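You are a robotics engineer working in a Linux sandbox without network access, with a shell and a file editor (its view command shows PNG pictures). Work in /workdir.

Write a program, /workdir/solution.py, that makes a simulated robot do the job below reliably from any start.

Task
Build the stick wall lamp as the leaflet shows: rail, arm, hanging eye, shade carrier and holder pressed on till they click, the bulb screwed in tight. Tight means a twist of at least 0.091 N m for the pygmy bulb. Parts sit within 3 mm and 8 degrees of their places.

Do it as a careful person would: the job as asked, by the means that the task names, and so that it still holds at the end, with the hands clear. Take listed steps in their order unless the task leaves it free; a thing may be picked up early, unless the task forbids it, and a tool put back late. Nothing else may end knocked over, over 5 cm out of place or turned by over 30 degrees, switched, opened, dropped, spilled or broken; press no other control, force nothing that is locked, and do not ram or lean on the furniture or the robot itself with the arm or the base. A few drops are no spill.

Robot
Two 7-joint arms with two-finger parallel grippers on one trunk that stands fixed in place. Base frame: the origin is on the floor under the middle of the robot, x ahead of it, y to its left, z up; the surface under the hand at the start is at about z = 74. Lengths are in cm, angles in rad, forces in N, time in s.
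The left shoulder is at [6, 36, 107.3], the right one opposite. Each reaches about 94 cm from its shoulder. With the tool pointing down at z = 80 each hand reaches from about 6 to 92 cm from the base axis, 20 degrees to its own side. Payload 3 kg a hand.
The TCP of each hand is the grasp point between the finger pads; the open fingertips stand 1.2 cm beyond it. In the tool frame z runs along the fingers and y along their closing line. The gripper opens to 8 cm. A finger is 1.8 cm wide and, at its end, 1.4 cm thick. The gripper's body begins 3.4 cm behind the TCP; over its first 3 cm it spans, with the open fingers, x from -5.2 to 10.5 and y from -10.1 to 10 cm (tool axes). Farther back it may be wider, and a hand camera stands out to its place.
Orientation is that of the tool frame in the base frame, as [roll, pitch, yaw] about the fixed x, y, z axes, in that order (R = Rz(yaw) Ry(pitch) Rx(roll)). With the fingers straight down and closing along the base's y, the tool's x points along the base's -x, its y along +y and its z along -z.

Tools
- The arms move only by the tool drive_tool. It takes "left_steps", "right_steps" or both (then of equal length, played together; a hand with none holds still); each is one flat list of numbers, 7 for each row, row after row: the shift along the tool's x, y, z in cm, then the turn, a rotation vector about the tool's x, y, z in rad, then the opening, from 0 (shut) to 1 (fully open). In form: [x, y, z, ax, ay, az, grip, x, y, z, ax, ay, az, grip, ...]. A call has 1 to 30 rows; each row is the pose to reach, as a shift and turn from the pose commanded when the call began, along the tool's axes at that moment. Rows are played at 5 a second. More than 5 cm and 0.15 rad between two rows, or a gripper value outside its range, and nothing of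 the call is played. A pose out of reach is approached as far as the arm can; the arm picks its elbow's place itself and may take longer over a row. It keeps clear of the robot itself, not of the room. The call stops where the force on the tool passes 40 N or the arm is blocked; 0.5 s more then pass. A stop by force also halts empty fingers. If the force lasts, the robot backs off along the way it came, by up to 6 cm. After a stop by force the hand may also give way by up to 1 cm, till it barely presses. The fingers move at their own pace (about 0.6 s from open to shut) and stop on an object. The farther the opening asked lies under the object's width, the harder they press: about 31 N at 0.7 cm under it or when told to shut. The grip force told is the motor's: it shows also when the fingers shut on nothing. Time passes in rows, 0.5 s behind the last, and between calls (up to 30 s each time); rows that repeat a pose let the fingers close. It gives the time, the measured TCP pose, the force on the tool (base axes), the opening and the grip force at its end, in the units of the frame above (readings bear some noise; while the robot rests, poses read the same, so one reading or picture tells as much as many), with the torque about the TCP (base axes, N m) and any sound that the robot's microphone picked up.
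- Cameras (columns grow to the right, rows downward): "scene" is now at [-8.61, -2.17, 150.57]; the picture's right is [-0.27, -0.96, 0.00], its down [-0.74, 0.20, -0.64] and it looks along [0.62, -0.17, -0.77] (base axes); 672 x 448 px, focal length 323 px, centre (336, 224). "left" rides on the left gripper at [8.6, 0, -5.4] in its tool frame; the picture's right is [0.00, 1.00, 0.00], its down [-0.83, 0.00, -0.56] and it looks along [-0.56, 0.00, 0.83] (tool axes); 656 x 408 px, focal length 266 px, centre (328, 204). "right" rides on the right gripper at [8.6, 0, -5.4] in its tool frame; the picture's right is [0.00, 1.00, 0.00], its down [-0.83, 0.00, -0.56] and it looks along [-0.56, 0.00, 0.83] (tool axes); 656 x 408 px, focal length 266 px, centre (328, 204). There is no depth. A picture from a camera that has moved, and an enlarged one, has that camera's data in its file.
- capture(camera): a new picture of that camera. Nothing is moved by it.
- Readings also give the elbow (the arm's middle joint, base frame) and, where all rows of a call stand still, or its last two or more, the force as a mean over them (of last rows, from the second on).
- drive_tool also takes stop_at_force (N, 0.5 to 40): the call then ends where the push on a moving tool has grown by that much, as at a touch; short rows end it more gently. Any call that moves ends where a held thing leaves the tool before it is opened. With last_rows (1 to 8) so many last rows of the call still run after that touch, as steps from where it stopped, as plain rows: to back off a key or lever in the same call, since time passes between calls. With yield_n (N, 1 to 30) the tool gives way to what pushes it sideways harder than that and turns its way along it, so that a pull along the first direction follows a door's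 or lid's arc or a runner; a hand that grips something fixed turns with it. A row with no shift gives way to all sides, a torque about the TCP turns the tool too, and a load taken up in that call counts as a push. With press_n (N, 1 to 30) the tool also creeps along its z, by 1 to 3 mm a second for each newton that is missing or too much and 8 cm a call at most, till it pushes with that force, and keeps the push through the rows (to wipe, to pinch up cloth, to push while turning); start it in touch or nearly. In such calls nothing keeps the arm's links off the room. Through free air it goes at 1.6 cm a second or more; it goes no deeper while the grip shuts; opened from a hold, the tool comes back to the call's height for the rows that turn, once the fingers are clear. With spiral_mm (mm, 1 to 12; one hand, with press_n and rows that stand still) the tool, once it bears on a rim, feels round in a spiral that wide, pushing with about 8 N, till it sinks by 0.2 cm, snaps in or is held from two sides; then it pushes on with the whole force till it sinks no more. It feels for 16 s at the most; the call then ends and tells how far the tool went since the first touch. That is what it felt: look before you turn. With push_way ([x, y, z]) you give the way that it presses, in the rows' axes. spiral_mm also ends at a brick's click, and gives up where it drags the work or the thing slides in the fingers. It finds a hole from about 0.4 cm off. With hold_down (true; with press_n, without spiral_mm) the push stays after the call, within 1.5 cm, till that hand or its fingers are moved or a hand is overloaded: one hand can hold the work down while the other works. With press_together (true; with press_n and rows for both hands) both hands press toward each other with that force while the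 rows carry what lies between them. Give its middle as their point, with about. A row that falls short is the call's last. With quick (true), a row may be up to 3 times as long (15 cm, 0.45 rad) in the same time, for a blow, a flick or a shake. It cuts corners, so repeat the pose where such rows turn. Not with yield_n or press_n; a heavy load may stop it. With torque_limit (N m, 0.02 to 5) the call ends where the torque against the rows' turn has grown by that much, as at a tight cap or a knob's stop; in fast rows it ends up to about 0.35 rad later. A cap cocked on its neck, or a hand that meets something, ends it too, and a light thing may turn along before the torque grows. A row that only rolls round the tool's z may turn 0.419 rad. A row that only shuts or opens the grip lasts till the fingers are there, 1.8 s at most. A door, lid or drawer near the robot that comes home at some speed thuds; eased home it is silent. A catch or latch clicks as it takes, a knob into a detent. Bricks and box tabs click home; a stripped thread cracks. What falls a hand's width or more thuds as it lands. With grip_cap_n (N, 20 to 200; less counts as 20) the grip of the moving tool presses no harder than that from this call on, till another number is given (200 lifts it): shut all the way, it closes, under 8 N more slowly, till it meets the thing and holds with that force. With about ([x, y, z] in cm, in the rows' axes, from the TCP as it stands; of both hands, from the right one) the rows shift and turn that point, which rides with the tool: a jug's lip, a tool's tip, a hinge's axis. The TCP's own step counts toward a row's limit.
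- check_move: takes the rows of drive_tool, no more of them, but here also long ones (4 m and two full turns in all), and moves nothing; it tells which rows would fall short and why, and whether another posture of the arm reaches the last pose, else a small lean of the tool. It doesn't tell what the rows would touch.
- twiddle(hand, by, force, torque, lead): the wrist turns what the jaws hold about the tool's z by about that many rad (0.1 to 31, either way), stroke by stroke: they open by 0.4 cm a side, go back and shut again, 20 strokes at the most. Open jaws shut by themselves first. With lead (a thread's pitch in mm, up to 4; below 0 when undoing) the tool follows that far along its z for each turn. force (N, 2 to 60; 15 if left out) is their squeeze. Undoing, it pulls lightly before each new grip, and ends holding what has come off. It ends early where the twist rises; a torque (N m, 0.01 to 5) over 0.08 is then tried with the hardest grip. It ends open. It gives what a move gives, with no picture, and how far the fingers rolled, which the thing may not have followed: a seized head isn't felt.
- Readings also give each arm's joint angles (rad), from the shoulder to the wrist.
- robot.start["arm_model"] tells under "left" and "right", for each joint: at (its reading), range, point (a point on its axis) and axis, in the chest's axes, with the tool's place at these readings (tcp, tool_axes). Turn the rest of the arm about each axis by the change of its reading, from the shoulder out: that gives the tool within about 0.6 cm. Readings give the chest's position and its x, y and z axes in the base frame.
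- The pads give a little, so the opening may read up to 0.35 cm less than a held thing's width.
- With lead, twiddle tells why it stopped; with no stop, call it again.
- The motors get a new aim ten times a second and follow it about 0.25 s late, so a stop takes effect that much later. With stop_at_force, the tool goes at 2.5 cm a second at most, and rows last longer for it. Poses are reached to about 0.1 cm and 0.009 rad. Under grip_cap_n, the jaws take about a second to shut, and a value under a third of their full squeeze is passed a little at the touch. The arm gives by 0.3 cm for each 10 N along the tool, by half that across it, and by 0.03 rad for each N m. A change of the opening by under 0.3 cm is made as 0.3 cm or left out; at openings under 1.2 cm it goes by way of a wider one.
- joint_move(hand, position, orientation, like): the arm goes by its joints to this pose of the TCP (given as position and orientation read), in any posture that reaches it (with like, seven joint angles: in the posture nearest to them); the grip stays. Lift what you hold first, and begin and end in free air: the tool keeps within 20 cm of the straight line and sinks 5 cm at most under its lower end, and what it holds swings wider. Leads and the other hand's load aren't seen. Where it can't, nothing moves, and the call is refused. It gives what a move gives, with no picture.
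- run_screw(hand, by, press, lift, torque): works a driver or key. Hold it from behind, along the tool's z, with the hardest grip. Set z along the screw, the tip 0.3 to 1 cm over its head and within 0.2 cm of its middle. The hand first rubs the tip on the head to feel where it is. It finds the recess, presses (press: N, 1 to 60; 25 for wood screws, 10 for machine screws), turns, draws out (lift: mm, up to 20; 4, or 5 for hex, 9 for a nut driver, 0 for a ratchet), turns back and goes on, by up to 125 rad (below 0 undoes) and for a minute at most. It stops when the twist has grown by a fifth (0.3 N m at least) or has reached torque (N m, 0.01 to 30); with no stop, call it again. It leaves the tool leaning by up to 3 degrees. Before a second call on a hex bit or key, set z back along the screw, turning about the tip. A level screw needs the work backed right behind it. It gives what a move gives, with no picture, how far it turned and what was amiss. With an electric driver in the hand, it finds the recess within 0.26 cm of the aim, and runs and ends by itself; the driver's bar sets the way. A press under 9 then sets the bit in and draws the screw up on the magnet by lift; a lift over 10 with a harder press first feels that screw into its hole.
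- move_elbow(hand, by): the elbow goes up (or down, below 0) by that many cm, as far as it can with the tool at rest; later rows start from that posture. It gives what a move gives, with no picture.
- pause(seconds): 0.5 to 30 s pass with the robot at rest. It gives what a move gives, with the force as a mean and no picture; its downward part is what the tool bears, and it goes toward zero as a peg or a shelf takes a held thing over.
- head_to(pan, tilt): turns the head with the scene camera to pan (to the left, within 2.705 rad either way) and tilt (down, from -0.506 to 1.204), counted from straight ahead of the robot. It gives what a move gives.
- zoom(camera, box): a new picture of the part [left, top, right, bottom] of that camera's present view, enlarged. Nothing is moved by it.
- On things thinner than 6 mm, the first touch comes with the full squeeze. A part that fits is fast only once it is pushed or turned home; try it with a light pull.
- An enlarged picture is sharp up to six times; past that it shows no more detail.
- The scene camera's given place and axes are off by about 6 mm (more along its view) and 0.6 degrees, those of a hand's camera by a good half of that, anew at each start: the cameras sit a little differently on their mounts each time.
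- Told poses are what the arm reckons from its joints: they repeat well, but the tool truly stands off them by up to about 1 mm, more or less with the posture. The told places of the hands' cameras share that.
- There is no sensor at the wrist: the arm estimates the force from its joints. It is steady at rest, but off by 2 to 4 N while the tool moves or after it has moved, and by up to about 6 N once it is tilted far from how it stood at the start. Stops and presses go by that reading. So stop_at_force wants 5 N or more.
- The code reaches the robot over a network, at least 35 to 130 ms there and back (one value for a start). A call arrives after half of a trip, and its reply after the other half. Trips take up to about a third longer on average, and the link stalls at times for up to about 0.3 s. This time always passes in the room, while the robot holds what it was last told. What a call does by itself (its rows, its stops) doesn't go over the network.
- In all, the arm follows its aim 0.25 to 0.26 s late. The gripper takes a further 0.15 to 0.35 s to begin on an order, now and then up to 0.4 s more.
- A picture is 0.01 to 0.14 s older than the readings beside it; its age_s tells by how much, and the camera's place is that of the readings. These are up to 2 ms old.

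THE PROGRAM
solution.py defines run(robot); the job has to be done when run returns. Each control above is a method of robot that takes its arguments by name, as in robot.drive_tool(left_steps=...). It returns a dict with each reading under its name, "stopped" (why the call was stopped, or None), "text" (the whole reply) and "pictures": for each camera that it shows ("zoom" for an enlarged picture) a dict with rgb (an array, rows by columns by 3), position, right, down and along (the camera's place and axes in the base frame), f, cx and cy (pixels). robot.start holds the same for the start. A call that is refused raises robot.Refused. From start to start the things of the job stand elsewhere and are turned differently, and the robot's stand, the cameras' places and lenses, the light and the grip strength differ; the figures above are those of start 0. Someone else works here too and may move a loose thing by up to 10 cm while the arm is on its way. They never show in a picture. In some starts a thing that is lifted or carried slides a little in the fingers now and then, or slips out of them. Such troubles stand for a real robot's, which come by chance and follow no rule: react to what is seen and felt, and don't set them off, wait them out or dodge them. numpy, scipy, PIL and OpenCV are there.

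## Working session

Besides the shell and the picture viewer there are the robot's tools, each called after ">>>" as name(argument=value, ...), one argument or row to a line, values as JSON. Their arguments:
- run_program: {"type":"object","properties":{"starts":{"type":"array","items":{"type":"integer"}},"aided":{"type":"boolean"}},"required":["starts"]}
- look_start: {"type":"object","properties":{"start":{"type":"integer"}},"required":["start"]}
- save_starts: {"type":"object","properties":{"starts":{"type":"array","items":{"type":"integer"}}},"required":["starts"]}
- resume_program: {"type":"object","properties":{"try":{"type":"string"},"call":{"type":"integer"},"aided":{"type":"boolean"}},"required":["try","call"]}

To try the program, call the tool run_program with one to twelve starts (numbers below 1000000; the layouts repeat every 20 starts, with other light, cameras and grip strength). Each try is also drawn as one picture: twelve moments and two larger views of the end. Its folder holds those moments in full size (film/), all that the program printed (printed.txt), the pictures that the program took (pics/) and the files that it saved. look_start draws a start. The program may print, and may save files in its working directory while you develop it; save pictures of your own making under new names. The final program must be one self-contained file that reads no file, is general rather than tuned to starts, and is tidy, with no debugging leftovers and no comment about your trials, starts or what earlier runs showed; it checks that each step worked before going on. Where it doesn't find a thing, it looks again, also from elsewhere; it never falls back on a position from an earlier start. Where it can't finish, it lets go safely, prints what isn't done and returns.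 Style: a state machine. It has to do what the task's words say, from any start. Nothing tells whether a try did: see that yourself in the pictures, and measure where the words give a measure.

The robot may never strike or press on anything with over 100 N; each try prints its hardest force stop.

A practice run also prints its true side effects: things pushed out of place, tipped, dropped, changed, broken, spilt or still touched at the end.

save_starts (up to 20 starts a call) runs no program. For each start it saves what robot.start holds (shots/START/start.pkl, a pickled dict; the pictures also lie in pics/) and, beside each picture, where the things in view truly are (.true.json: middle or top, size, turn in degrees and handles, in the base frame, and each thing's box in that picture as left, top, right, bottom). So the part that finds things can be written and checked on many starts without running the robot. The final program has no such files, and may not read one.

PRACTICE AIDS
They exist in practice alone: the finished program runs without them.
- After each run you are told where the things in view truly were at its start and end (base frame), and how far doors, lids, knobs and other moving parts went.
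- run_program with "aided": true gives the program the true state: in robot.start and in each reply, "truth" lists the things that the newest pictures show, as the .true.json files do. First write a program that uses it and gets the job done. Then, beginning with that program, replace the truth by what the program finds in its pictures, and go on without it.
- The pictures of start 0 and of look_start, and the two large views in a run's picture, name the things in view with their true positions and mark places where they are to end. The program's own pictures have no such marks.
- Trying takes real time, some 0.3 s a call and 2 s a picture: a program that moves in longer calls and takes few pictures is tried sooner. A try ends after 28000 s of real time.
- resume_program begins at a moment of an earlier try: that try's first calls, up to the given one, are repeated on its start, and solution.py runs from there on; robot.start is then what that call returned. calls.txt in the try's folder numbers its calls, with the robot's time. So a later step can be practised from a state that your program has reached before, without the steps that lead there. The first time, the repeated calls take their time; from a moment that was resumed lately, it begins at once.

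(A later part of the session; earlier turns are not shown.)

```bash
cd /workdir && cat src/c_fit.py src/d_scene.py
```

```text
# ---------------------------------------------------------------------------- fitting shapes to pictures

CHANCE = 0.3        # the share of a shape's edges that may match where it is not
SURE = 0.36         # the share from which it counts as seen


class View:
    """A picture with the pose of its camera, and the solids that may block the sight."""

    def __init__(self, picture, camera, blockers=()):
        self.rgb = np.asarray(picture["rgb"], np.float32)[..., :3]
        self.f, self.centre = picture["f"], np.array([picture["cx"], picture["cy"]], float)
        self.size = np.array(self.rgb.shape[1::-1])
        self.camera, self.blockers = camera, list(blockers)
        self.play = (0,) * 6
        self._maps = {}

    def project(self, points):
        """Pixel coordinates and depths."""
        q = (points - self.camera[:3, 3]) @ self.camera[:3, :3]
        depth = np.maximum(q[..., 2], 1e-3)
        return self.centre + self.f * q[..., :2] / depth[..., None], depth

    def cast(self, pixels, z=0.0):
        """Where the rays through these pixels meet a level plane."""
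        rays = np.c_[(pixels - self.centre) / self.f, np.ones(len(pixels))] @ self.camera[:3, :3].T
        return self.camera[:3, 3] + rays * ((z - self.camera[2, 3]) / np.minimum(rays[:, 2:], -1e-3))

    def shows(self, pixels, margin=3):
        return ((pixels > margin) & (pixels < self.size - margin)).all(-1)

    @staticmethod
    def sample(image, pixels):
        grid = (pixels.reshape(len(pixels), -1, 2) - 0.5).astype(np.float32)
        out = cv2.remap(image, grid, None, cv2.INTER_LINEAR, borderMode=cv2.BORDER_REPLICATE)
        return out.reshape(pixels.shape[:-1] + image.shape[2:])

    def covered(self, solids, margin):
        """Where convex solids show in the picture."""
        mask = np.zeros(self.rgb.shape[:2], np.uint8)
        for corners in solids:
            pixels, depth = self.project(corners)
            if depth.min() > 1:
                cv2.fillConvexPoly(mask, cv2.convexHull(pixels.astype(np.int32)), 1)
        return cv2.dilate(mask, np.ones((2 * margin + 1,) * 2)) > 0

    def green(self):
        """Where the picture has the colour of the board."""
        r, g, b = np.moveaxis(np.log(cv2.GaussianBlur(self.rgb, (0, 0), 0.7) + 5), -1, 0)
        return (g - r > 0.08) & (g - b > 0.15) & (g - b < 0.6)

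    def edge_maps(self, slack):
        """For twelve directions, how clear an edge lies within slack pixels of each pixel."""
        slack = max(1, round(slack))
        if slack not in self._maps:
            blur = max(1.0, 0.3 * slack)
            image = cv2.GaussianBlur(self.rgb, (0, 0), blur)
            gain = (blur + 1.0) / 8 / (image.mean(2, keepdims=True) + 25)
            gx, gy = (cv2.Sobel(image, cv2.CV_32F, *d) * gain for d in ((1, 0), (0, 1)))
            xx, xy, yy = (gx * gx).mean(2), (gx * gy).mean(2), (gy * gy).mean(2)
            disc = cv2.getStructuringElement(cv2.MORPH_ELLIPSE, (2 * slack + 1,) * 2)
            maps = []
            for t in np.arange(12) * PI / 12:
                c, s = np.float32(np.cos(t)), np.float32(np.sin(t))
                across = c * c * xx + 2 * c * s * xy + s * s * yy
                clear = (across / (xx + yy + 1e-9)) ** 4 * across / (across + 0.06 ** 2)
                maps.append(cv2.GaussianBlur(cv2.dilate(clear, disc), (0, 0), 0.5 * slack))
            self._maps[slack] = np.array(maps)
        return self._maps[slack]


@dataclass(eq=False)
class Body:
    """A shape at a pose, which a fit may change by about `play` along and about the axes `axes`."""
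    shape: Shape
    pose: np.ndarray
    play: tuple = (0, 0, 0, 0, 0, 0)
    axes: np.ndarray = None
    support: float = 0.0
    seen: float = 0.0

    @property
    def evidence(self):
        return (self.support - CHANCE) * self.seen

    def pivot(self):
        return self.pose @ pose(self.shape.middle) if self.axes is None else self.axes


def visible_edges(view, body, others):
    """Edge points of a body in a view: places, pixels, normals, pixels per cm and lengths."""
    eye = view.camera[:3, 3]
    shape = body.shape
    index = shape.outline(apply(inverse(body.pose), eye))
    points = apply(body.pose, shape.at[index])
    keep = view.shows(view.project(points)[0]) & (points[:, 2] > -0.02)
    for other in (body, *others, *view.blockers):
        back = inverse(other.pose)
        keep[keep] = ~other.shape.hides(apply(back, points[keep]), apply(back, eye))
    index, points = index[keep], points[keep]
    pixels, depth = view.project(points)
    run = (view.project(points + 0.01 * shape.along[index] @ body.pose[:3, :3].T)[0] - pixels) / 0.01
    scale = view.f / depth
    length = shape.length[index] * np.linalg.norm(run, axis=1) / scale
    return points, pixels, unit(run[:, ::-1] * (1, -1)), scale, length


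def nearest_edges(view, pixels, normals, reach):
    """Offset in pixels and clearness of the best edge along each normal."""
    steps = np.arange(-np.ceil(reach) - 4, np.ceil(reach) + 4.1, 0.5)
    sideways = (normals[:, ::-1] * (1, -1))[:, None, None] * np.linspace(-2, 2, 3)[:, None]
    patch = view.sample(view.rgb, (pixels[:, None] + normals[:, None] * steps[:, None])[:, :, None] + sideways)
    profile = patch.mean(2)
    slope = np.sqrt((ndimage.gaussian_filter1d(profile, 2.0, axis=1, order=1) ** 2).mean(2)) * 2
    contrast = 2 * slope / (profile.mean(2) + 25)
    clear = contrast ** 2 / (contrast ** 2 + 0.05 ** 2)
    peak = (slope >= np.roll(slope, 1, 1)) & (slope > np.roll(slope, -1, 1)) & (np.abs(steps) <= reach)
    merit = peak * clear * contrast ** 0.3 * np.exp(-(steps / reach) ** 2)
    rows, k = np.arange(len(pixels)), merit.argmax(1).clip(1, len(steps) - 2)
    before, at, after = (slope[rows, k + d] for d in (-1, 0, 1))
    offset = steps[k] + (0.25 * (before - after) / np.minimum(before - 2 * at + after, -1e-6)).clip(-0.5, 0.5)
    return offset, clear[rows, k] * peak[rows, k]


def refine(views, bodies, fixed=(), reaches=(0.15, 0.1, 0.06, 0.05)):
    """Moves the bodies, and the cameras if they have play, till the edges match the pictures."""
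    play = np.concatenate([item.play for item in (*bodies, *views)]).astype(float)
    free = play > 0
    total = np.zeros(len(play))
    for reach in reaches:
        rows, misses, weights, owners, lengths, slack = [], [], [], [], [], []
        for (v, view), (b, body) in itertools.product(enumerate(views), enumerate(bodies)):
            others = [o for o in (*bodies, *fixed) if o is not body]
            points, pixels, normals, scale, length = visible_edges(view, body, others)
            if not len(points):
                continue
            offset, clear = nearest_edges(view, pixels, normals, max(1.5, reach * np.median(scale)))
            lever = np.c_[normals, -((pixels - view.centre) / view.f * normals).sum(1)] @ view.camera[:3, :3].T
            row = np.zeros((len(points), len(play)))
            for column, axes, sign in ((b, body.pivot(), 1), (len(bodies) + v, view.camera, -1)):
                local = lever @ axes[:3, :3]
                row[:, 6 * column:6 * column + 6] = sign * np.c_[local, np.cross(apply(inverse(axes), points), local)]
            rows.append(row[:, free])
            misses.append(offset / scale)
            weights.append(clear)
            lengths.append(length)
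            slack.append(np.maximum(0.04, 0.8 / scale))
            owners.append(np.full(len(points), b))
        if not rows:
            break
        rows, misses, weights, owners, lengths, slack = map(np.concatenate, (rows, misses, weights, owners, lengths, slack))
        step, left = np.zeros(len(play)), misses
        for _ in range(5):
            w = weights * lengths / 0.03 ** 2 / (1 + (left / (0.35 * reach)) ** 2)
            step[free] = np.linalg.solve(rows.T @ (rows * w[:, None]) + np.diag(play[free] ** -2.0),
                                         rows.T @ (w * misses) - total[free] / play[free] ** 2)
            left = misses - rows @ step[free]
        total += step
        for b, body in enumerate(bodies):
            axes = body.pivot()
            body.pose = axes @ from_vector(step[6 * b:6 * b + 6]) @ inverse(axes) @ body.pose
            mine = owners == b
            body.seen = lengths[mine].sum()
            body.support = (weights * lengths * np.exp(-(left / slack) ** 2))[mine].sum() / max(body.seen, 1.0)
        for v, view in enumerate(views, len(bodies)):
            view.camera = view.camera @ from_vector(step[6 * v:6 * v + 6])


def search(views, body, moves, slack, fixed=(), keep=3):
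    """The best distinct (score, pose) among moves (vectors in the body's pivot axes) by their edges."""
    axes = body.pivot()
    turns = Rotation.from_rotvec(moves[:, 3:]).as_matrix()
    score, least = np.zeros(len(moves)), 0.0
    for view in views:
        points, _, normals, scale, length = visible_edges(view, body, fixed)
        if len(points) < 5:
            continue
        pick = np.searchsorted(np.cumsum(length), (np.arange(200) + 0.5) / 200 * length.sum())
        maps = view.edge_maps(slack * np.median(scale))
        way = np.round(np.arctan2(normals[pick, 1], normals[pick, 0]) / PI * 12).astype(int) % 12
        local = apply(inverse(axes), points[pick]) @ turns.transpose(0, 2, 1) + moves[:, None, :3]
        pixels = view.project(apply(axes, local))[0]
        u, v = np.moveaxis(pixels.clip(0, view.size - 1).astype(int), -1, 0)
        score += np.where(view.shows(pixels, 0), maps[way, v, u], 0.2).mean(1) * length.sum()
        least += CHANCE * length.sum()
    metric = moves * np.r_[1, 1, 1, [np.linalg.norm(body.shape.high - body.shape.low) / 3] * 3]
    found = []
    while len(found) < keep and score.max() > 0:
        best = score.argmax()
        found.append((score[best] - least, axes @ from_vector(moves[best]) @ inverse(axes) @ body.pose))
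        score[np.linalg.norm(metric - metric[best], axis=1) < 2.5 * slack] = 0
    return found


def locate(views, body, ranges, fixed=(), step=0.12):
    """Fits a body that may be off by the given ranges along and about its pivot axes."""
    radius = np.linalg.norm(body.shape.high - body.shape.low) / 2
    while True:
        grids = [span(r, step if k < 3 else step / radius * 1.5) for k, r in enumerate(ranges)]
        if np.prod([len(g) for g in grids]) < 12000:
            break
        step *= 1.15
    best = Body(body.shape, body.pose, body.play, body.axes)
    for _, start in search(views, body, lattice(*grids), 0.6 * step, fixed):
        trial = Body(body.shape, start, body.play, body.axes)
        refine(views, [trial], fixed, (1.3 * step, 0.12, 0.08, 0.05))
        if trial.support * trial.seen > best.support * best.seen:
            best = trial
    return best


# ---------------------------------------------------------------------------- what is known of the work

@dataclass(eq=False)
class Item:
    """A part that lies about, on its stand or not."""
    kind: Kind
    pose: np.ndarray
    stored: bool

    def body(self):
        return Body(self.kind.stored if self.stored else self.kind.shape, self.pose)

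    def fitted(self, views, reach, fixed=()):
        return fit_level(views, self.body().shape, self.pose, reach, min(0.4, PI / self.kind.turns), fixed)


@dataclass(eq=False)
class Scene:
    plate: np.ndarray = None                       # the pose of the back plate
    lamp: Shape = PLATE.shape                      # the plate with all that is on it
    placed: dict = field(default_factory=dict)     # for the steps that are done, the part's pose on the plate
    items: list = field(default_factory=list)
    stands: list = field(default_factory=list)     # the stands that are empty
    last_seen: np.ndarray = field(default_factory=lambda: np.zeros(3))

    @property
    def undone(self):
        return [step for step in range(len(STEPS)) if step not in self.placed]

    @property
    def kind(self):
        return STEPS[self.undone[0]][0]

    @property
    def home(self):
        return self.plate @ pose(STEPS[self.undone[0]][1])

    def homes(self):
        return [self.home @ flat(0, 0, 0, 2 * PI * k / self.kind.turns) for k in range(self.kind.turns)]

    def nearest_home(self, at):
        return min(self.homes(), key=lambda home: apart(home, at)[1])

    def built(self, steps):
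        """The plate with the parts of these steps.  Braces may lean, so their edges are left out."""
        groups = [list(group) for group in PLATE.shape.source]
        for step in steps:
            kind = STEPS[step][0]
            more = [[apply(self.placed[step], solid) for solid in group] for group in kind.shape.source]
            for group, added in zip(groups, ([], [], more[0], []) if kind is BRACE else more):
                group += added
        return Shape(*groups)

    def note(self, step, at):
        """Notes where a step's part sits on the plate, or with None that it does not."""
        self.placed = {k: m for k, m in {**self.placed, step: at}.items() if m is not None}
        self.lamp = self.built(self.placed)

    def lacks(self, kind):
        """Whether a part of this kind is neither on the lamp nor known to lie about."""
        return sum(STEPS[step][0] is kind for step in self.undone) > sum(item.kind is kind for item in self.items)

    def remove(self, item):
        self.items.remove(item)
        self.last_seen = item.pose[:3, 3]
        if item.stored:
            self.stands.append(Body(Shape(blanks=item.kind.stand), item.pose))

    def bodies(self, but=None):
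        bodies = [item.body() for item in self.items if item is not but] + self.stands
        if but is not None and but.stored:
            bodies.append(Body(Shape(blanks=but.kind.stand), but.pose))
        return bodies + ([] if self.plate is None else [Body(self.lamp, self.plate)])

    def fit_lamp(self, views, reach, about, fixed=(), shape=None):
        """The lamp's best fit to the views, which show it about the given point."""
        level = flat(*self.plate[:2, 3], 0, yaw_of(self.plate))
        lamp = Body(shape or self.lamp, level, (1, 1, 0.1, 0.003, 0.003, 0.2), pose(about))
        return locate(views, lamp, (reach, reach, 0, 0, 0, reach / 8), fixed)

    def fit_region(self):
        """Points that bound what has to be seen to fit the present part."""
        r = self.kind.sight
        return apply(self.home, box(-4, 3, -2, 2, 0, 11) if self.kind is ARM else box(-r, r, -r / 2, r / 2, -1, 3.5))


def distance_to(points, bodies, limit):
    least = limit
    for body in bodies:
        local = apply(inverse(body.pose), points)
        near = ((local > body.shape.low - least) & (local < body.shape.high + least)).all(1)
        if near.any():
            least = min(least, body.shape.distance(local[near]).min())
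        if least <= 0:
            break
    return least


def clearance(points, bodies, limit=5.0):
    """The least distance of the points from the bodies, the board, the table and the leaflet's side of it."""
    y, z = points[:, 1], points[:, 2]
    board = np.maximum(z, (np.abs(points[:, :2]) - BOARD).max(1))
    leaflet = np.maximum(BOARD[1] + 1.5 + 0.3 * z - y, z - 26)
    return distance_to(points, bodies, min(limit, board.min(), z.min() + BOARD_THICKNESS, leaflet.min()))
```

```bash
cd /workdir && cat src/d_board.py src/d_fallen.py dev/dbg.py dev/build.py dev/brief.sh dev/var.sh dev/ed.py
```

```text
# ---------------------------------------------------------------------------- the board and what is on it

BOARD = np.array([37.0, 15.0])      # half its length and width
TABLE_Z, BOARD_THICKNESS = 74.0, 1.9
BOARD_RIM = Shape([box(-37, 37, -15, 15, -0.015, 0)], step=0.5)
VOXEL = 0.3


def camera_pose(picture):
    u, _, v = np.linalg.svd(np.array([picture["right"], picture["down"], picture["along"]], float).T)
    m = pose(picture["position"])
    m[:3, :3] = u @ v
    return m


def find_board(picture):
    """The rough pose of the board in the base frame, or None if it is not wholly in the picture."""
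    view = View(picture, camera_pose(picture))
    mask = cv2.morphologyEx(view.green().astype(np.uint8), cv2.MORPH_OPEN, np.ones((3, 3)))
    count, labels, stats, _ = cv2.connectedComponentsWithStats(mask)
    if count < 2:
        return None
    rows, columns = np.nonzero(labels == 1 + stats[1:, cv2.CC_STAT_AREA].argmax())
    z = TABLE_Z + BOARD_THICKNESS
    points = view.cast(np.c_[columns, rows] + 0.5, z)[:, :2].astype(np.float32)
    centre, sides, angle = cv2.minAreaRect(points)
    if np.abs(np.sort(sides)[::-1] - 2 * BOARD).max() > 3.5:
        return None
    yaw = np.radians(angle if sides[0] > sides[1] else angle + 90)
    return flat(*centre, z, yaw % PI - PI)


def grid_lines(view, reach):
    """Points of the board's grid, with the pixels at which they show and the lines' normals there."""
    across = lattice(np.arange(-35, 36, 2.0), np.arange(-13.5, 14, 1.0), [0.0])
    along = lattice(np.arange(-34.5, 35, 1.0), np.arange(-14, 15, 2.0), [0.0])
    points = np.vstack([across, along])
    ways = np.repeat([(0, 1.0, 0), (1.0, 0, 0)], [len(across), len(along)], axis=0)
    pixels, depth = view.project(points)
    keep = view.shows(pixels, 8) & (depth > 3)
    points, ways, pixels = points[keep], ways[keep], pixels[keep]
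    if len(points) < 50:
        return points, pixels, pixels
    run = view.project(points + 0.3 * ways)[0] - pixels
    normals = unit(run[:, ::-1] * (1, -1))
    scale = 10 * np.abs(((view.project(points + 0.1 * ways[:, [1, 0, 2]])[0] - pixels) * normals).sum(1))
    steps = span(reach + 0.25, 0.02)
    patch = (pixels[:, None] + normals[:, None] * np.outer(scale, steps)[..., None])[:, :, None]
    patch = patch + run[:, None, None] * np.linspace(-1, 1, 7)[:, None]
    width = max(0.05, 0.8 / np.median(scale)) / 0.02
    profile = view.sample(np.log(view.rgb.sum(2) + 10), patch).mean(2).astype(float)
    ridge = -ndimage.gaussian_filter1d(profile, width, axis=1, order=2, mode="nearest", truncate=6) * width ** 2
    rows, k = np.arange(len(points)), ridge[:, 12:-12].argmax(1) + 12
    before, at, after = (ridge[rows, k + d] for d in (-1, 0, 1))
    offset = steps[k] + 0.01 * (before - after) / np.minimum(before - 2 * at + after, -1e-9)
    clean = view.sample(cv2.erode(view.green().astype(np.float32), np.ones((3, 3))), patch).min((1, 2)) > 0.5
    good = clean & (at > 0.008) & (at >= np.maximum(before, after)) & (scale > 3.5)
    return points[good], (pixels + normals * (offset * scale)[:, None])[good], normals[good]


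def register(view, rough):
    """Corrects a wide view's camera pose by the board's rim and grid.  Tells whether that worked."""
    mask = np.repeat(view.green()[..., None] * 200.0, 3, axis=2)
    outline = View({"rgb": mask, "f": view.f, "cx": view.centre[0], "cy": view.centre[1]}, view.camera, view.blockers)
    rim = Body(BOARD_RIM, np.eye(4), (2, 2, 0.5, 0.005, 0.005, 0.05))
    if rough:
        moves = lattice(span(3.6, 0.3), span(3, 0.3), [0], [0], [0], span(0.04, 0.01))
        found = search([outline], rim, moves, 0.4, keep=1)
        if not found:
            return False
        rim.pose = found[0][1]
    refine([outline], [rim], reaches=(1.2, 0.8, 0.5))
    view.camera = inverse(rim.pose) @ view.camera
    for reach in (0.7, 0.4, 0.2):
        points, pixels, normals = grid_lines(view, reach)
        if len(points) < 150:
            return False
        start = view.camera

        def misses(change):
            view.camera = start @ from_vector(change)
            return ((view.project(points)[0] - pixels) * normals).sum(1)

        left = misses(least_squares(misses, np.zeros(6), loss="soft_l1", f_scale=0.3).x)
    return np.median(np.abs(left)) < 0.4


def calibrate(told, true, board):
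    """The board's pose in the base frame and the camera's offset, from told and true camera poses."""
    def misses(x):
        each = [to_vector(inverse(board @ from_vector(x[:6]) @ b) @ a @ from_vector(x[6:])) for a, b in zip(told, true)]
        return np.r_[(np.array(each) / ((0.04,) * 3 + (0.001,) * 3)).ravel(), x[6:] / ((0.4,) * 3 + (0.006,) * 3)]

    fit = least_squares(misses, np.zeros(12), loss="soft_l1")
    return board @ from_vector(fit.x[:6]), from_vector(fit.x[6:]), np.abs(fit.fun).max()


def carve(views):
    """A voxel map over the board: 1 where a thing may be, 0 where the board shows through."""
    axes = span(BOARD[0], VOXEL), span(BOARD[1], VOXEL), (np.arange(40) + 0.5) * VOXEL
    points = lattice(*axes)
    free, hidden = np.zeros(len(points), bool), np.zeros(len(points), int)
    for view in views:
        pixels, depth = view.project(points)
        index = np.nonzero(view.shows(pixels) & (depth > 3))[0]
        u, v = pixels[index].astype(int).T
        green = cv2.erode(view.green().astype(np.uint8), np.ones((2, 2)))[v, u] > 0
        free[index[green]] = True
        hidden[index] += (np.abs(view.cast(pixels[index])[:, :2]) < BOARD - 0.3).all(1)
    return np.where(free, 0, np.where(hidden > 1, 1, 0.3)).astype(np.float32).reshape([len(a) for a in axes])


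def match(volume, shape, rest, keep=4):
    """The best (score, pose) of a shape in the voxel map, lying as `rest` has it and turned any way."""
    corners = apply(rest, np.vstack(shape.corners))
    centre = np.r_[(corners.min(0) + corners.max(0))[:2] / 2, 0]
    radius = np.linalg.norm((corners - centre)[:, :2], axis=1).max()
    low, high = corners.min(0) - 1.2, corners.max(0) + 1.2
    low[2], high[2] = 0.1, min(high[2], volume.shape[2] * VOXEL - 0.01)
    cloud = np.random.default_rng(0).uniform(low, high, (6000, 3))
    distance = shape.distance(apply(inverse(rest), cloud))
    inner, outer = cloud[distance < 0][:120], cloud[(distance > 0.5) & (distance < 1.2)]
    shaded = sum(shape.hides(apply(inverse(rest), outer - np.outer(outer[:, 2] + 0.1, way)),
                             apply(inverse(rest), 1e4 * np.array(way))).astype(int)
                 for way in ((0, 0, 1), (0.7, 0, 1), (-0.7, 0, 1), (0, 0.7, 1), (0, -0.7, 1)))
    outer = outer[shaded < 3][:200]
    weights = np.r_[np.full(len(inner), 1 / len(inner)), np.full(len(outer), -1 / len(outer))].astype(np.float32)
    pad = int((radius + 2) / VOXEL) + 2
    layers = np.ascontiguousarray(np.pad(volume, ((pad, pad), (pad, pad), (0, 0))).transpose(2, 0, 1))
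    nx, ny = volume.shape[:2]
    best, best_yaw = np.full((nx, ny), -1, np.float32), np.zeros((nx, ny))
    for yaw in np.linspace(0, 2 * PI, 4 * int(np.ceil(PI * radius / 0.9)), endpoint=False):
        cells = apply(flat(0, 0, 0, yaw), np.vstack([inner, outer]) - centre) / VOXEL + (pad + 0.5, pad + 0.5, 0)
        score = np.zeros((nx, ny), np.float32)
        for (i, j, k), weight in zip(cells.astype(int), weights):
            score += weight * layers[k, i:i + nx, j:j + ny]
        best_yaw[score > best] = yaw
        best = np.maximum(best, score)
    found = []
    for _ in range(keep):
        i, j = np.unravel_index(best.argmax(), best.shape)
        at = flat((i - nx // 2) * VOXEL, (j - ny // 2) * VOXEL, 0, best_yaw[i, j])
        found.append((float(best[i, j]), at @ pose(-centre) @ rest))
        best[max(0, i - 7):i + 8, max(0, j - 7):j + 8] = -1
    return found


def fit_level(views, shape, at, reach, turn=0.4, fixed=()):
    """The best fit of a shape that has been shifted and turned on the level."""
    body = Body(shape, at, (1, 1, 0.03, 0, 0, 0.2), pose(apply(at, shape.middle)))
    turn = min(turn, 2 * reach / np.linalg.norm(np.ptp(apply(at, shape.bounds()), axis=0)[:2]))
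    return locate(views, body, (reach, reach, 0, 0, 0, turn), fixed)


def find_standing(views, volume, shape, height, flips):
    """(merit, fit) of an upright shape wherever the voxel map may hold it."""
    found, middle = match(volume, shape, flat(0, 0, height)), pose(shape.middle)
    for score, at in found:
        if score > found[0][0] - 0.2:
            fits = [fit_level(views, shape, at @ middle @ flat(0, 0, 0, flip) @ inverse(middle), 0.5) for flip in flips]
            best = max(fits, key=lambda fit: fit.support)
            log('  standing %.2f %.2f/%.0f' % (score, best.support, best.seen), to_vector(best.pose)[[0, 1, 5]])
            if best.support > SURE:
                yield score + best.support, best


# ---------------------------------------------------------------------------- parts that lie any way up

FREE_PLAY = (1, 1, 1, 0.3, 0.3, 0.3)


def odd_spots(views, bodies, plate, radius, near, keep=6):
    """Places on the board, the plate or the table where something shows that is none of the bodies."""
    xs, ys = span(BOARD[0] + 14, 0.4), span(BOARD[1] + 12, 0.4)
    points = lattice(xs, ys, [0.0])
    outside = (np.abs(points[:, :2]) - BOARD).max(1)
    off_plate = (np.abs(apply(inverse(plate), points)[:, :2]) - PLATE.shape.high[:2]).max(1)
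    points[:, 2] = np.select([outside > 0, off_plate < 0], [-BOARD_THICKNESS, 0.6], 0)
    slab = [apply(plate, PLATE.shape.source[2][0])]
    solids = [apply(body.pose, c) for body in bodies for c in body.shape.corners if np.ptp(c[:, 1]) < 10]
    total, count = np.zeros(len(points)), np.zeros(len(points))
    for view in views:
        def at(image, shift=(0, 0, 0)):
            return view.sample(image.astype(np.float32), view.project(points + shift)[0].reshape(len(xs), -1, 2)).ravel()

        pixels, depth = view.project(points)
        known = view.shows(pixels) & (depth > 3) & (depth < 50) & (at(view.covered(solids, 3)) < 0.5)
        for blocker in view.blockers:
            known &= ~blocker.shape.hides(*(apply(inverse(blocker.pose), p) for p in (points, view.camera[:3, 3])))
        light = np.log(cv2.GaussianBlur(view.rgb.mean(2), (0, 0), 0.8) + 20)
        along, across = (np.abs(at(light, 0.2 * way) - at(light, -0.2 * way)) for way in (plate[:3, 1], plate[:3, 0]))
        bare = (outside < -0.4) & (at(view.covered(slab, 3)) < 0.5)
        odd = np.select([bare, off_plate < -0.7, outside > 2.0],
                        [1 - at(view.green(), 0.3 * Z), np.clip(along / 0.12 - 0.3, 0, 1),
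                         0.7 * np.clip(np.hypot(along, across) / 0.15 - 0.3, 0, 1)], np.nan)
        known &= ~np.isnan(odd)
        total[known] += odd[known]
        count[known] += 1
    odd = ndimage.gaussian_filter((total / np.maximum(count, 2)).reshape(len(xs), -1), 1.0) ** 2
    merit = ndimage.gaussian_filter(odd, 0.4 * radius / 0.4).ravel()
    merit /= 1 + (np.linalg.norm(points[:, :2] - near[:2], axis=1) / 20) ** 2
    picture_of('odd', odd)
    spots = []
    for _ in range(keep):
        spots.append(points[merit.argmax()])
        merit[np.linalg.norm(points - spots[-1], axis=1) < max(4.0, radius)] = 0
    return spots


def best_twin(views, body, fixed):
    """The best fit among the poses in which the body fills nearly the same box."""
    shape = body.shape
    size, middle = shape.high - shape.low, pose(shape.middle)
    trials = [Body(shape, body.pose @ middle @ pose(turn=turn.as_rotvec()) @ inverse(middle), FREE_PLAY)
              for turn in Rotation.create_group("O") if np.abs(np.abs(turn.apply(size)) - size).max() < 0.2]
    for trial in trials:
        refine(views, [trial], fixed, (0.2, 0.12, 0.08, 0.05))
    return max(trials, key=lambda trial: trial.evidence)


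def overlaps(body, others):
    """Whether a good part of the body would lie inside other things."""
    shape = body.shape
    core = apply(body.pose, [(c + 2 * corners.mean(0)) / 3 for corners in shape.corners for c in corners])
    inside = (np.abs(core[:, :2]) < BOARD).all(1) & (core[:, 2] < -0.1) | (core[:, 2] < -BOARD_THICKNESS)
    for other in others:
        inside |= other.shape.distance(apply(inverse(other.pose), core)) < -0.05
    return inside.mean() > 0.3


def find_fallen(views, kind, spot, reach, fixed):
    """The best fit of a part that lies about a spot: its outline from above first, then its height and lean."""
    def steepness(view):
        eye = view.camera[:3, 3]
        hidden = any(b.shape.hides(*(apply(inverse(b.pose), p) for p in ([spot + 3 * Z], eye)))[0] for b in fixed)
        return unit(eye - spot)[2] - hidden

    shape, top = kind.shape, max(views, key=steepness)
    shifts = lattice(span(reach, 0.25), span(reach, 0.25), *[[0]] * 4)
    outlines = []
    for up in kind.rests:
        rest = aligning(up, Z) @ pose(-shape.middle)
        rest = raised(rest, -apply(rest, np.vstack(shape.corners))[:, 2].min())
        found = []
        for yaw in np.linspace(0, 2 * PI, int(13 * shape.radius), endpoint=False):
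            found += search([top], Body(shape, flat(*spot, yaw) @ rest, axes=pose(spot)), shifts, 0.2, keep=2)
        outlines += sorted(found, key=lambda outline: -outline[0])[:12]
    step = 0.4 / shape.radius
    leans = lattice([0], [0], span(1.25, 0.25), span(0.4, step), span(0.4, step), [0])
    starts = []
    for _, at in outlines:
        middle = apply(at, shape.middle)
        sight = pose(middle) @ aligning(Z, top.camera[:3, 3] - middle)
        starts += search(views, Body(shape, at, axes=sight), leans, 0.2, fixed, keep=1)
    fits = [Body(shape, at, FREE_PLAY) for _, at in sorted(starts, key=lambda start: -start[0])]
    fits = [fit for fit in fits if not overlaps(fit, fixed)][:10]
    for fit in fits:
        refine(views, [fit], fixed, (0.35, 0.25, 0.15, 0.1, 0.06))
    return max((fit for fit in fits if not overlaps(fit, fixed)), key=lambda fit: fit.evidence, default=None)




# ======================= development hooks
import pickle, base64, zlib, time, sys, traceback
np.set_printoptions(precision=3, suppress=True, linewidth=200)
_N = [0]; _CALLS = [0]
def dump(n, views): pickle.dump([dict(rgb=v.rgb.astype(np.uint8), f=v.f, cx=v.centre[0], cy=v.centre[1], C=v.camera, bl=[(b.shape.source, b.pose) for b in v.blockers]) for v in views], open('d%03d_%s.pkl' % (_CALLS[0], n), 'wb'))
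def log(*a): print(*a)
def picture_of(n, a): cv2.imwrite('p%03d_%s.png' % (_CALLS[0], n), cv2.resize((a.T[::-1].clip(0, 1) ** .5 * 255).astype(np.uint8), None, fx=3, fy=3))
def describe(p):
    d = lambda h: h and '%s c%.1f lean %.2f sw %.2f w %.2f at %s' % (h.hand.side, h.cost, np.arccos(min(1, -h.tool[2, 2])), h.hand.swing(h.tool), h.grasp.width, h.grasp.pose[:3, 3].round(1))
    return '%s -> %s %s' % (d(p.pick), d(p.seat), '' if p.meeting is None else to_vector(p.meeting).round(1))
def _overlay(view, bodies):
    im = np.ascontiguousarray(view.rgb.astype(np.uint8))
    for b in bodies:
        P, px, n, sc, L = visible_edges(view, b, [o for o in bodies if o is not b])
        if not len(P): continue
        off, cl = nearest_edges(view, px, n, max(1.5, 0.06 * np.median(sc)))
        for p, o, c, s in zip(px, off, cl, sc):
            col = (0, 0, 255) if c > .3 and abs(o / s) < .03 else (255, 0, 0) if c > .3 else (255, 0, 255)
            cv2.circle(im, tuple(int(x) for x in (p - .5) * 16), 14, col, -1, cv2.LINE_AA, 4)
    return im[::-1, ::-1]
def show(name, views, bodies):
    _N[0] += 1
    cv2.imwrite('o%02d_%s.jpg' % (_N[0], name.replace(' ', '_')), np.hstack([_overlay(v, bodies) for v in views])[..., ::-1], [1, 92])
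_KINDS = {k.name: k for k in [PLATE] + [s[0] for s in STEPS]}
class _P(pickle.Pickler):
    def persistent_id(self, o):
        if isinstance(o, Kind): return ('k', o.name)
        if isinstance(o, Shape):
            for k in _KINDS.values():
                if o is k.shape: return ('s', k.name)
            return ('n', o.source)
        if isinstance(o, Hand): return ('h', o.side)
        if isinstance(o, (Body, Item, Scene, Plan, Hold, Grasp)):
            return ('o', type(o).__name__, id(o), dict(o.__dict__))
class _U(pickle.Unpickler):
    seen = {}
    def persistent_load(self, p):
        if p[0] == 'k': return _KINDS[p[1]]
        if p[0] == 's': return _KINDS[p[1]].shape
        if p[0] == 'n': return Shape(*p[1])
        if p[0] == 'h': return self.hands[p[1] == 'right']
        if p[2] not in self.seen:
            cls = globals()[p[1]]; o = cls.__new__(cls)
            o.__dict__.update(p[3]); self.seen[p[2]] = o
        return self.seen[p[2]]
_TRUE = {}; _BUSY = [""]
_call0 = Link.__call__
def _call(self, control, **a):
    _CALLS[0] += 1
    r = _call0(self, control, **a)
    for t in r.get('truth', []):
        old = _TRUE.setdefault(t['name'], [])
        d = lambda o: np.abs(np.r_[np.subtract(o['centre'], t['centre']) / 0.45, ((o['yaw'] - t['yaw'] + 180) % 360 - 180) / 4.5, (o['tilt'] - t['tilt']) / 4.5]).max()
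        if not any(d(o) < 1 for o in old):
            if len(old) >= 1 + ('brace' in t['name']) and t['name'].split()[-1] not in _BUSY[0]:
                print('   CHANGE call', _CALLS[0], t['name'], t['centre'], t['yaw'], t['tilt'], 'was', old[-1]['centre'], old[-1]['yaw'], old[-1]['tilt'])
            old.append(t)
    if r.get('heard'): print('   heard', r['heard'], _CALLS[0], control)
    if r.get('stopped') and 'changed by as much' not in r['stopped']: print('   stopped', r['stopped'][:250])
    if control == 'check_move' and 'short' in r['text']: print('   check', r['text'][28:260])
    return r
Link.__call__ = _call
_go0 = Hand.go
def _go(self, goal, *a, **k):
    try: return _go0(self, goal, *a, **k)
    except Trouble as t:
        if 'short' in str(t):
            print('   short', to_vector(goal), self.link.readings[self.side + '_joint angles']); self.reaches(goal)
        raise
Hand.go = _go
_SKIP = ('link', 'lens', 'partner', 'scene', 'arm')
def _wrap(name):
    f = getattr(Job, name)
    def g(self):
        d = dict(state=name, job={k: v for k, v in self.__dict__.items() if k not in ('link', 'hands', 'views', 'survey')}, calls=_CALLS[0], clicks=self.link.clicks, hands=[{k: v for k, v in h.__dict__.items() if k not in _SKIP} for h in self.hands])
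        with open('st_%03d_%d_%s.pkl' % (_CALLS[0], len(self.scene.placed), name), 'wb') as fh: _P(fh).dump(d)
        _BUSY[0] = self.kind.name if self.scene.undone and name not in ('survey', 'approach', 'search', 'hunt') else ''
        _STATE[0] = name
        try: return f(self)
        except (ValueError, LookupError): traceback.print_exc(file=sys.stdout, limit=-3); raise
    g.__name__ = name
    setattr(Job, name, g)
_STATE = ['']
_src = [n for n in Job.__dict__ if callable(Job.__dict__[n])]
for _n in _src[_src.index('survey'):]:
    if Job.__dict__[_n].__code__.co_argcount == 1: _wrap(_n)
def tru(link, *names):
    out = {}
    for cam in ('scene', 'left', 'right'):
        r = _call0(link, 'capture', camera=cam); _CALLS[0] += 1
        for t in r.get('truth', []): out[t['name'] + str(round(t['centre'][0]) if 'brace' in t['name'] else '')] = t
    print('  TRUE', '; '.join('%s %s y%s t%s z%s' % (n.split()[-1], t['centre'][:2], t['yaw'], t['tilt'], t['foot_top_z'][0]) for n, t in out.items() if not names or any(x in n for x in names)))
RESUME = None
START = None
def run(robot):
    import io
    t0 = time.time()
    if RESUME:
        pics = {s: dict(rgb=np.zeros((408, 656, 3), np.uint8), f=266.2, cx=328, cy=204, position=[0, 0, 0], right=[1, 0, 0], down=[0, 1, 0], along=[0, 0, 1]) for s in ('left', 'right')}
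        st = dict(robot.start if 'left_position' in robot.start else robot.pause(seconds=0.5)); st['pictures'] = pics
        old = pickle.loads(base64.b64decode(START))
        st.update({k: old[k] for k in ('arm_model', 'chest position', 'chest axes')})
        for s in pics: pics[s].update(old['lens'][s])
        class R:
            start = st
            def __getattr__(s, n): return getattr(robot, n)
        job = Job(R()); _U.hands = job.hands
        d = _U(io.BytesIO(zlib.decompress(base64.b64decode(RESUME)))).load()
        job.__dict__.update(d['job']); _CALLS[0] = d['calls'] + ('left_position' not in robot.start); job.link.clicks = d['clicks']
        for h, v in zip(job.hands, d['hands']): h.__dict__.update(v); h.scene = job.scene
        first = getattr(job, d['state']); real = job.survey
        def once():
            job.survey = real
            return first()
        job.survey = once
    else:
        job = Job(robot)
        old = {k: robot.start[k] for k in ('arm_model', 'chest position', 'chest axes')}
        old['lens'] = {h.side: {k: h.lens[k] for k in ('f', 'cx', 'cy')} for h in job.hands}
    pickle.dump(old, open('start_info.pkl', 'wb'))
    try: job.run()
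    except Exception: traceback.print_exc(file=sys.stdout, limit=-3)
    print('-' * 2300)
    print('real time %.0f cpu %.0f' % (time.time() - t0, time.process_time()))
import os,sys,glob,base64,zlib
src='\n\n\n'.join(open(f).read().strip('\n') for f in sorted(glob.glob('/workdir/src/[a-z]_*.py')))
dbg=open('/workdir/dev/dbg.py').read()
for a in sys.argv[1:]:
    if a.endswith('.pkl'): dbg=dbg.replace('RESUME = None','RESUME = %r'%base64.b64encode(zlib.compress(open(a,'rb').read()))).replace('START = None','START = %r'%base64.b64encode(open(os.path.dirname(a)+'/start_info.pkl','rb').read()))
    elif a.endswith('.py'): dbg+=open(a).read()
open('/workdir/solution.py','w').write(src+dbg)
#!/bin/bash
# brief.sh RUNPREFIX [extra pattern]
for r in /workdir/runs/$1*; do echo "## $(basename $r)"; grep -v '^ *$' $r/printed.txt | grep "Setback\|Not done\|built\|Error\|pop\|^hunt\|  spot\|closer\|straighten\|^tight\|${2:-zzzz}" | cut -c1-${W:-190} | uniq -c | cut -c6-; done
#!/bin/bash
# var.sh state.pkl extra.py 'python line'
echo "$3" > /tmp/var.py; python3 /workdir/dev/build.py $1 $2 /tmp/var.py
def sub(f,a,b,n=1):
    f='/workdir/src/'+f; s=open(f).read(); assert s.count(a)>=1,(f,a); assert n is None or s.count(a)==n,(f,a,s.count(a)); open(f,'w').write(s.replace(a,b))
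```

```bash
cd /workdir && ls runs | tail -20 && cat dev/x6.py dev/t25.py dev/fl.py && nproc && free -g
```

```text
027_start8
027_start9
028_start21
028_start22
028_start23
028_start24
028_start25
028_start26
029_start14
029_start15
030_start14
031_start14
032_start14
033_start14
033_start15
033_start16
033_start17
033_start18
033_start19
034_start19

_c1 = Link.__call__
def _c2(self, control, **a):
    r = _c1(self, control, **a)
    if control in ('drive_tool', 'twiddle', 'joint_move'):
        T = {t['name'].split()[-1]: t for t in r.get('truth', [])}
        print('  ', _CALLS[0], _STATE[0], 'L' if 'left_steps' in a else 'R', np.array(r['left_joint angles']).round(2), r['left_position'], r['left_force'], [T[n]['centre'][:2] for n in ('plate', 'carrier') if n in T])
    return r
Link.__call__ = _c2
exec(open('/workdir/dev/fl.py').read())
for s in (14,15,18,19):
  job=state(glob.glob('/workdir/runs/033_start%d/st_*_8_steady.pkl'%s)[0]); scene=job.scene; hand=job.hands[0]
  barrel=apply(scene.plate,STEPS[7][1]); bodies=scene.bodies(); points=hand_points(6.0)
  print(s,to_vector(hand.board), 'now', hand.solve(hand.tool)[0])
  for aside in (0.3,0,-0.15,-0.3,-0.5):
    goal = tool_pose(barrel, aside, -PI/2)
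    way = [backed(goal, back) for back in (13, 0)]
    q,c=hand.solve(way)
    print(' ',aside,np.round([clearance(apply(stop, points), bodies) for stop in way],2),c.round(1),q[0].round(2),q[1].round(2))
exec(open('/workdir/dev/tl.py').read())
_d=open('/workdir/dev/dbg.py').read()
import pickle
exec(_d[_d.index('_KINDS ='):_d.index('_TRUE =')])
def log(*a): print(*a)
def views_of(f):
    return [View(d,d['C'],[Body(Shape(*s),p) for s,p in d['bl']]) for d in pickle.load(open(f,'rb'))]
def meta(run):
    _U.seen={}
    return _U(open(glob.glob(run+'/meta.pkl')[0],'rb')).load()
def show(*a): pass
def dump(*a): pass
def picture_of(*a): pass
class _L:
    def __init__(s,st): s.readings=st
def state(f,s=None):
    import re
    s=int(re.search(r'start(\d+)',f).group(1)) if s is None else s
    st=pickle.load(open('/workdir/shots/%d/start.pkl'%(s%20),'rb')); l=_L(st)
    H=[Hand(l,x,None) for x in ('left','right')]; H[0].partner,H[1].partner=H[1],H[0]
    _U.seen={}; _U.hands=H
    d=_U(open(f,'rb')).load(); job=Job.__new__(Job); job.__dict__.update(d['job']); job.hands=H; job.link=l
    for h,v in zip(H,d['hands']):
        h.__dict__.update(v); h.scene=job.scene
        st[h.side+'_position']=h.aim[:3,3]; st[h.side+'_orientation']=Rotation.from_matrix(h.aim[:3,:3]).as_euler('xyz'); st[h.side+'_finger_gap']=max(h.opening,job.plan.pick.grasp.width if h.load else 0)
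    return job
2
               total        used        free      shared  buff/cache   available
Mem:               3           0           3           0           0           3
Swap:              0           0           0
```

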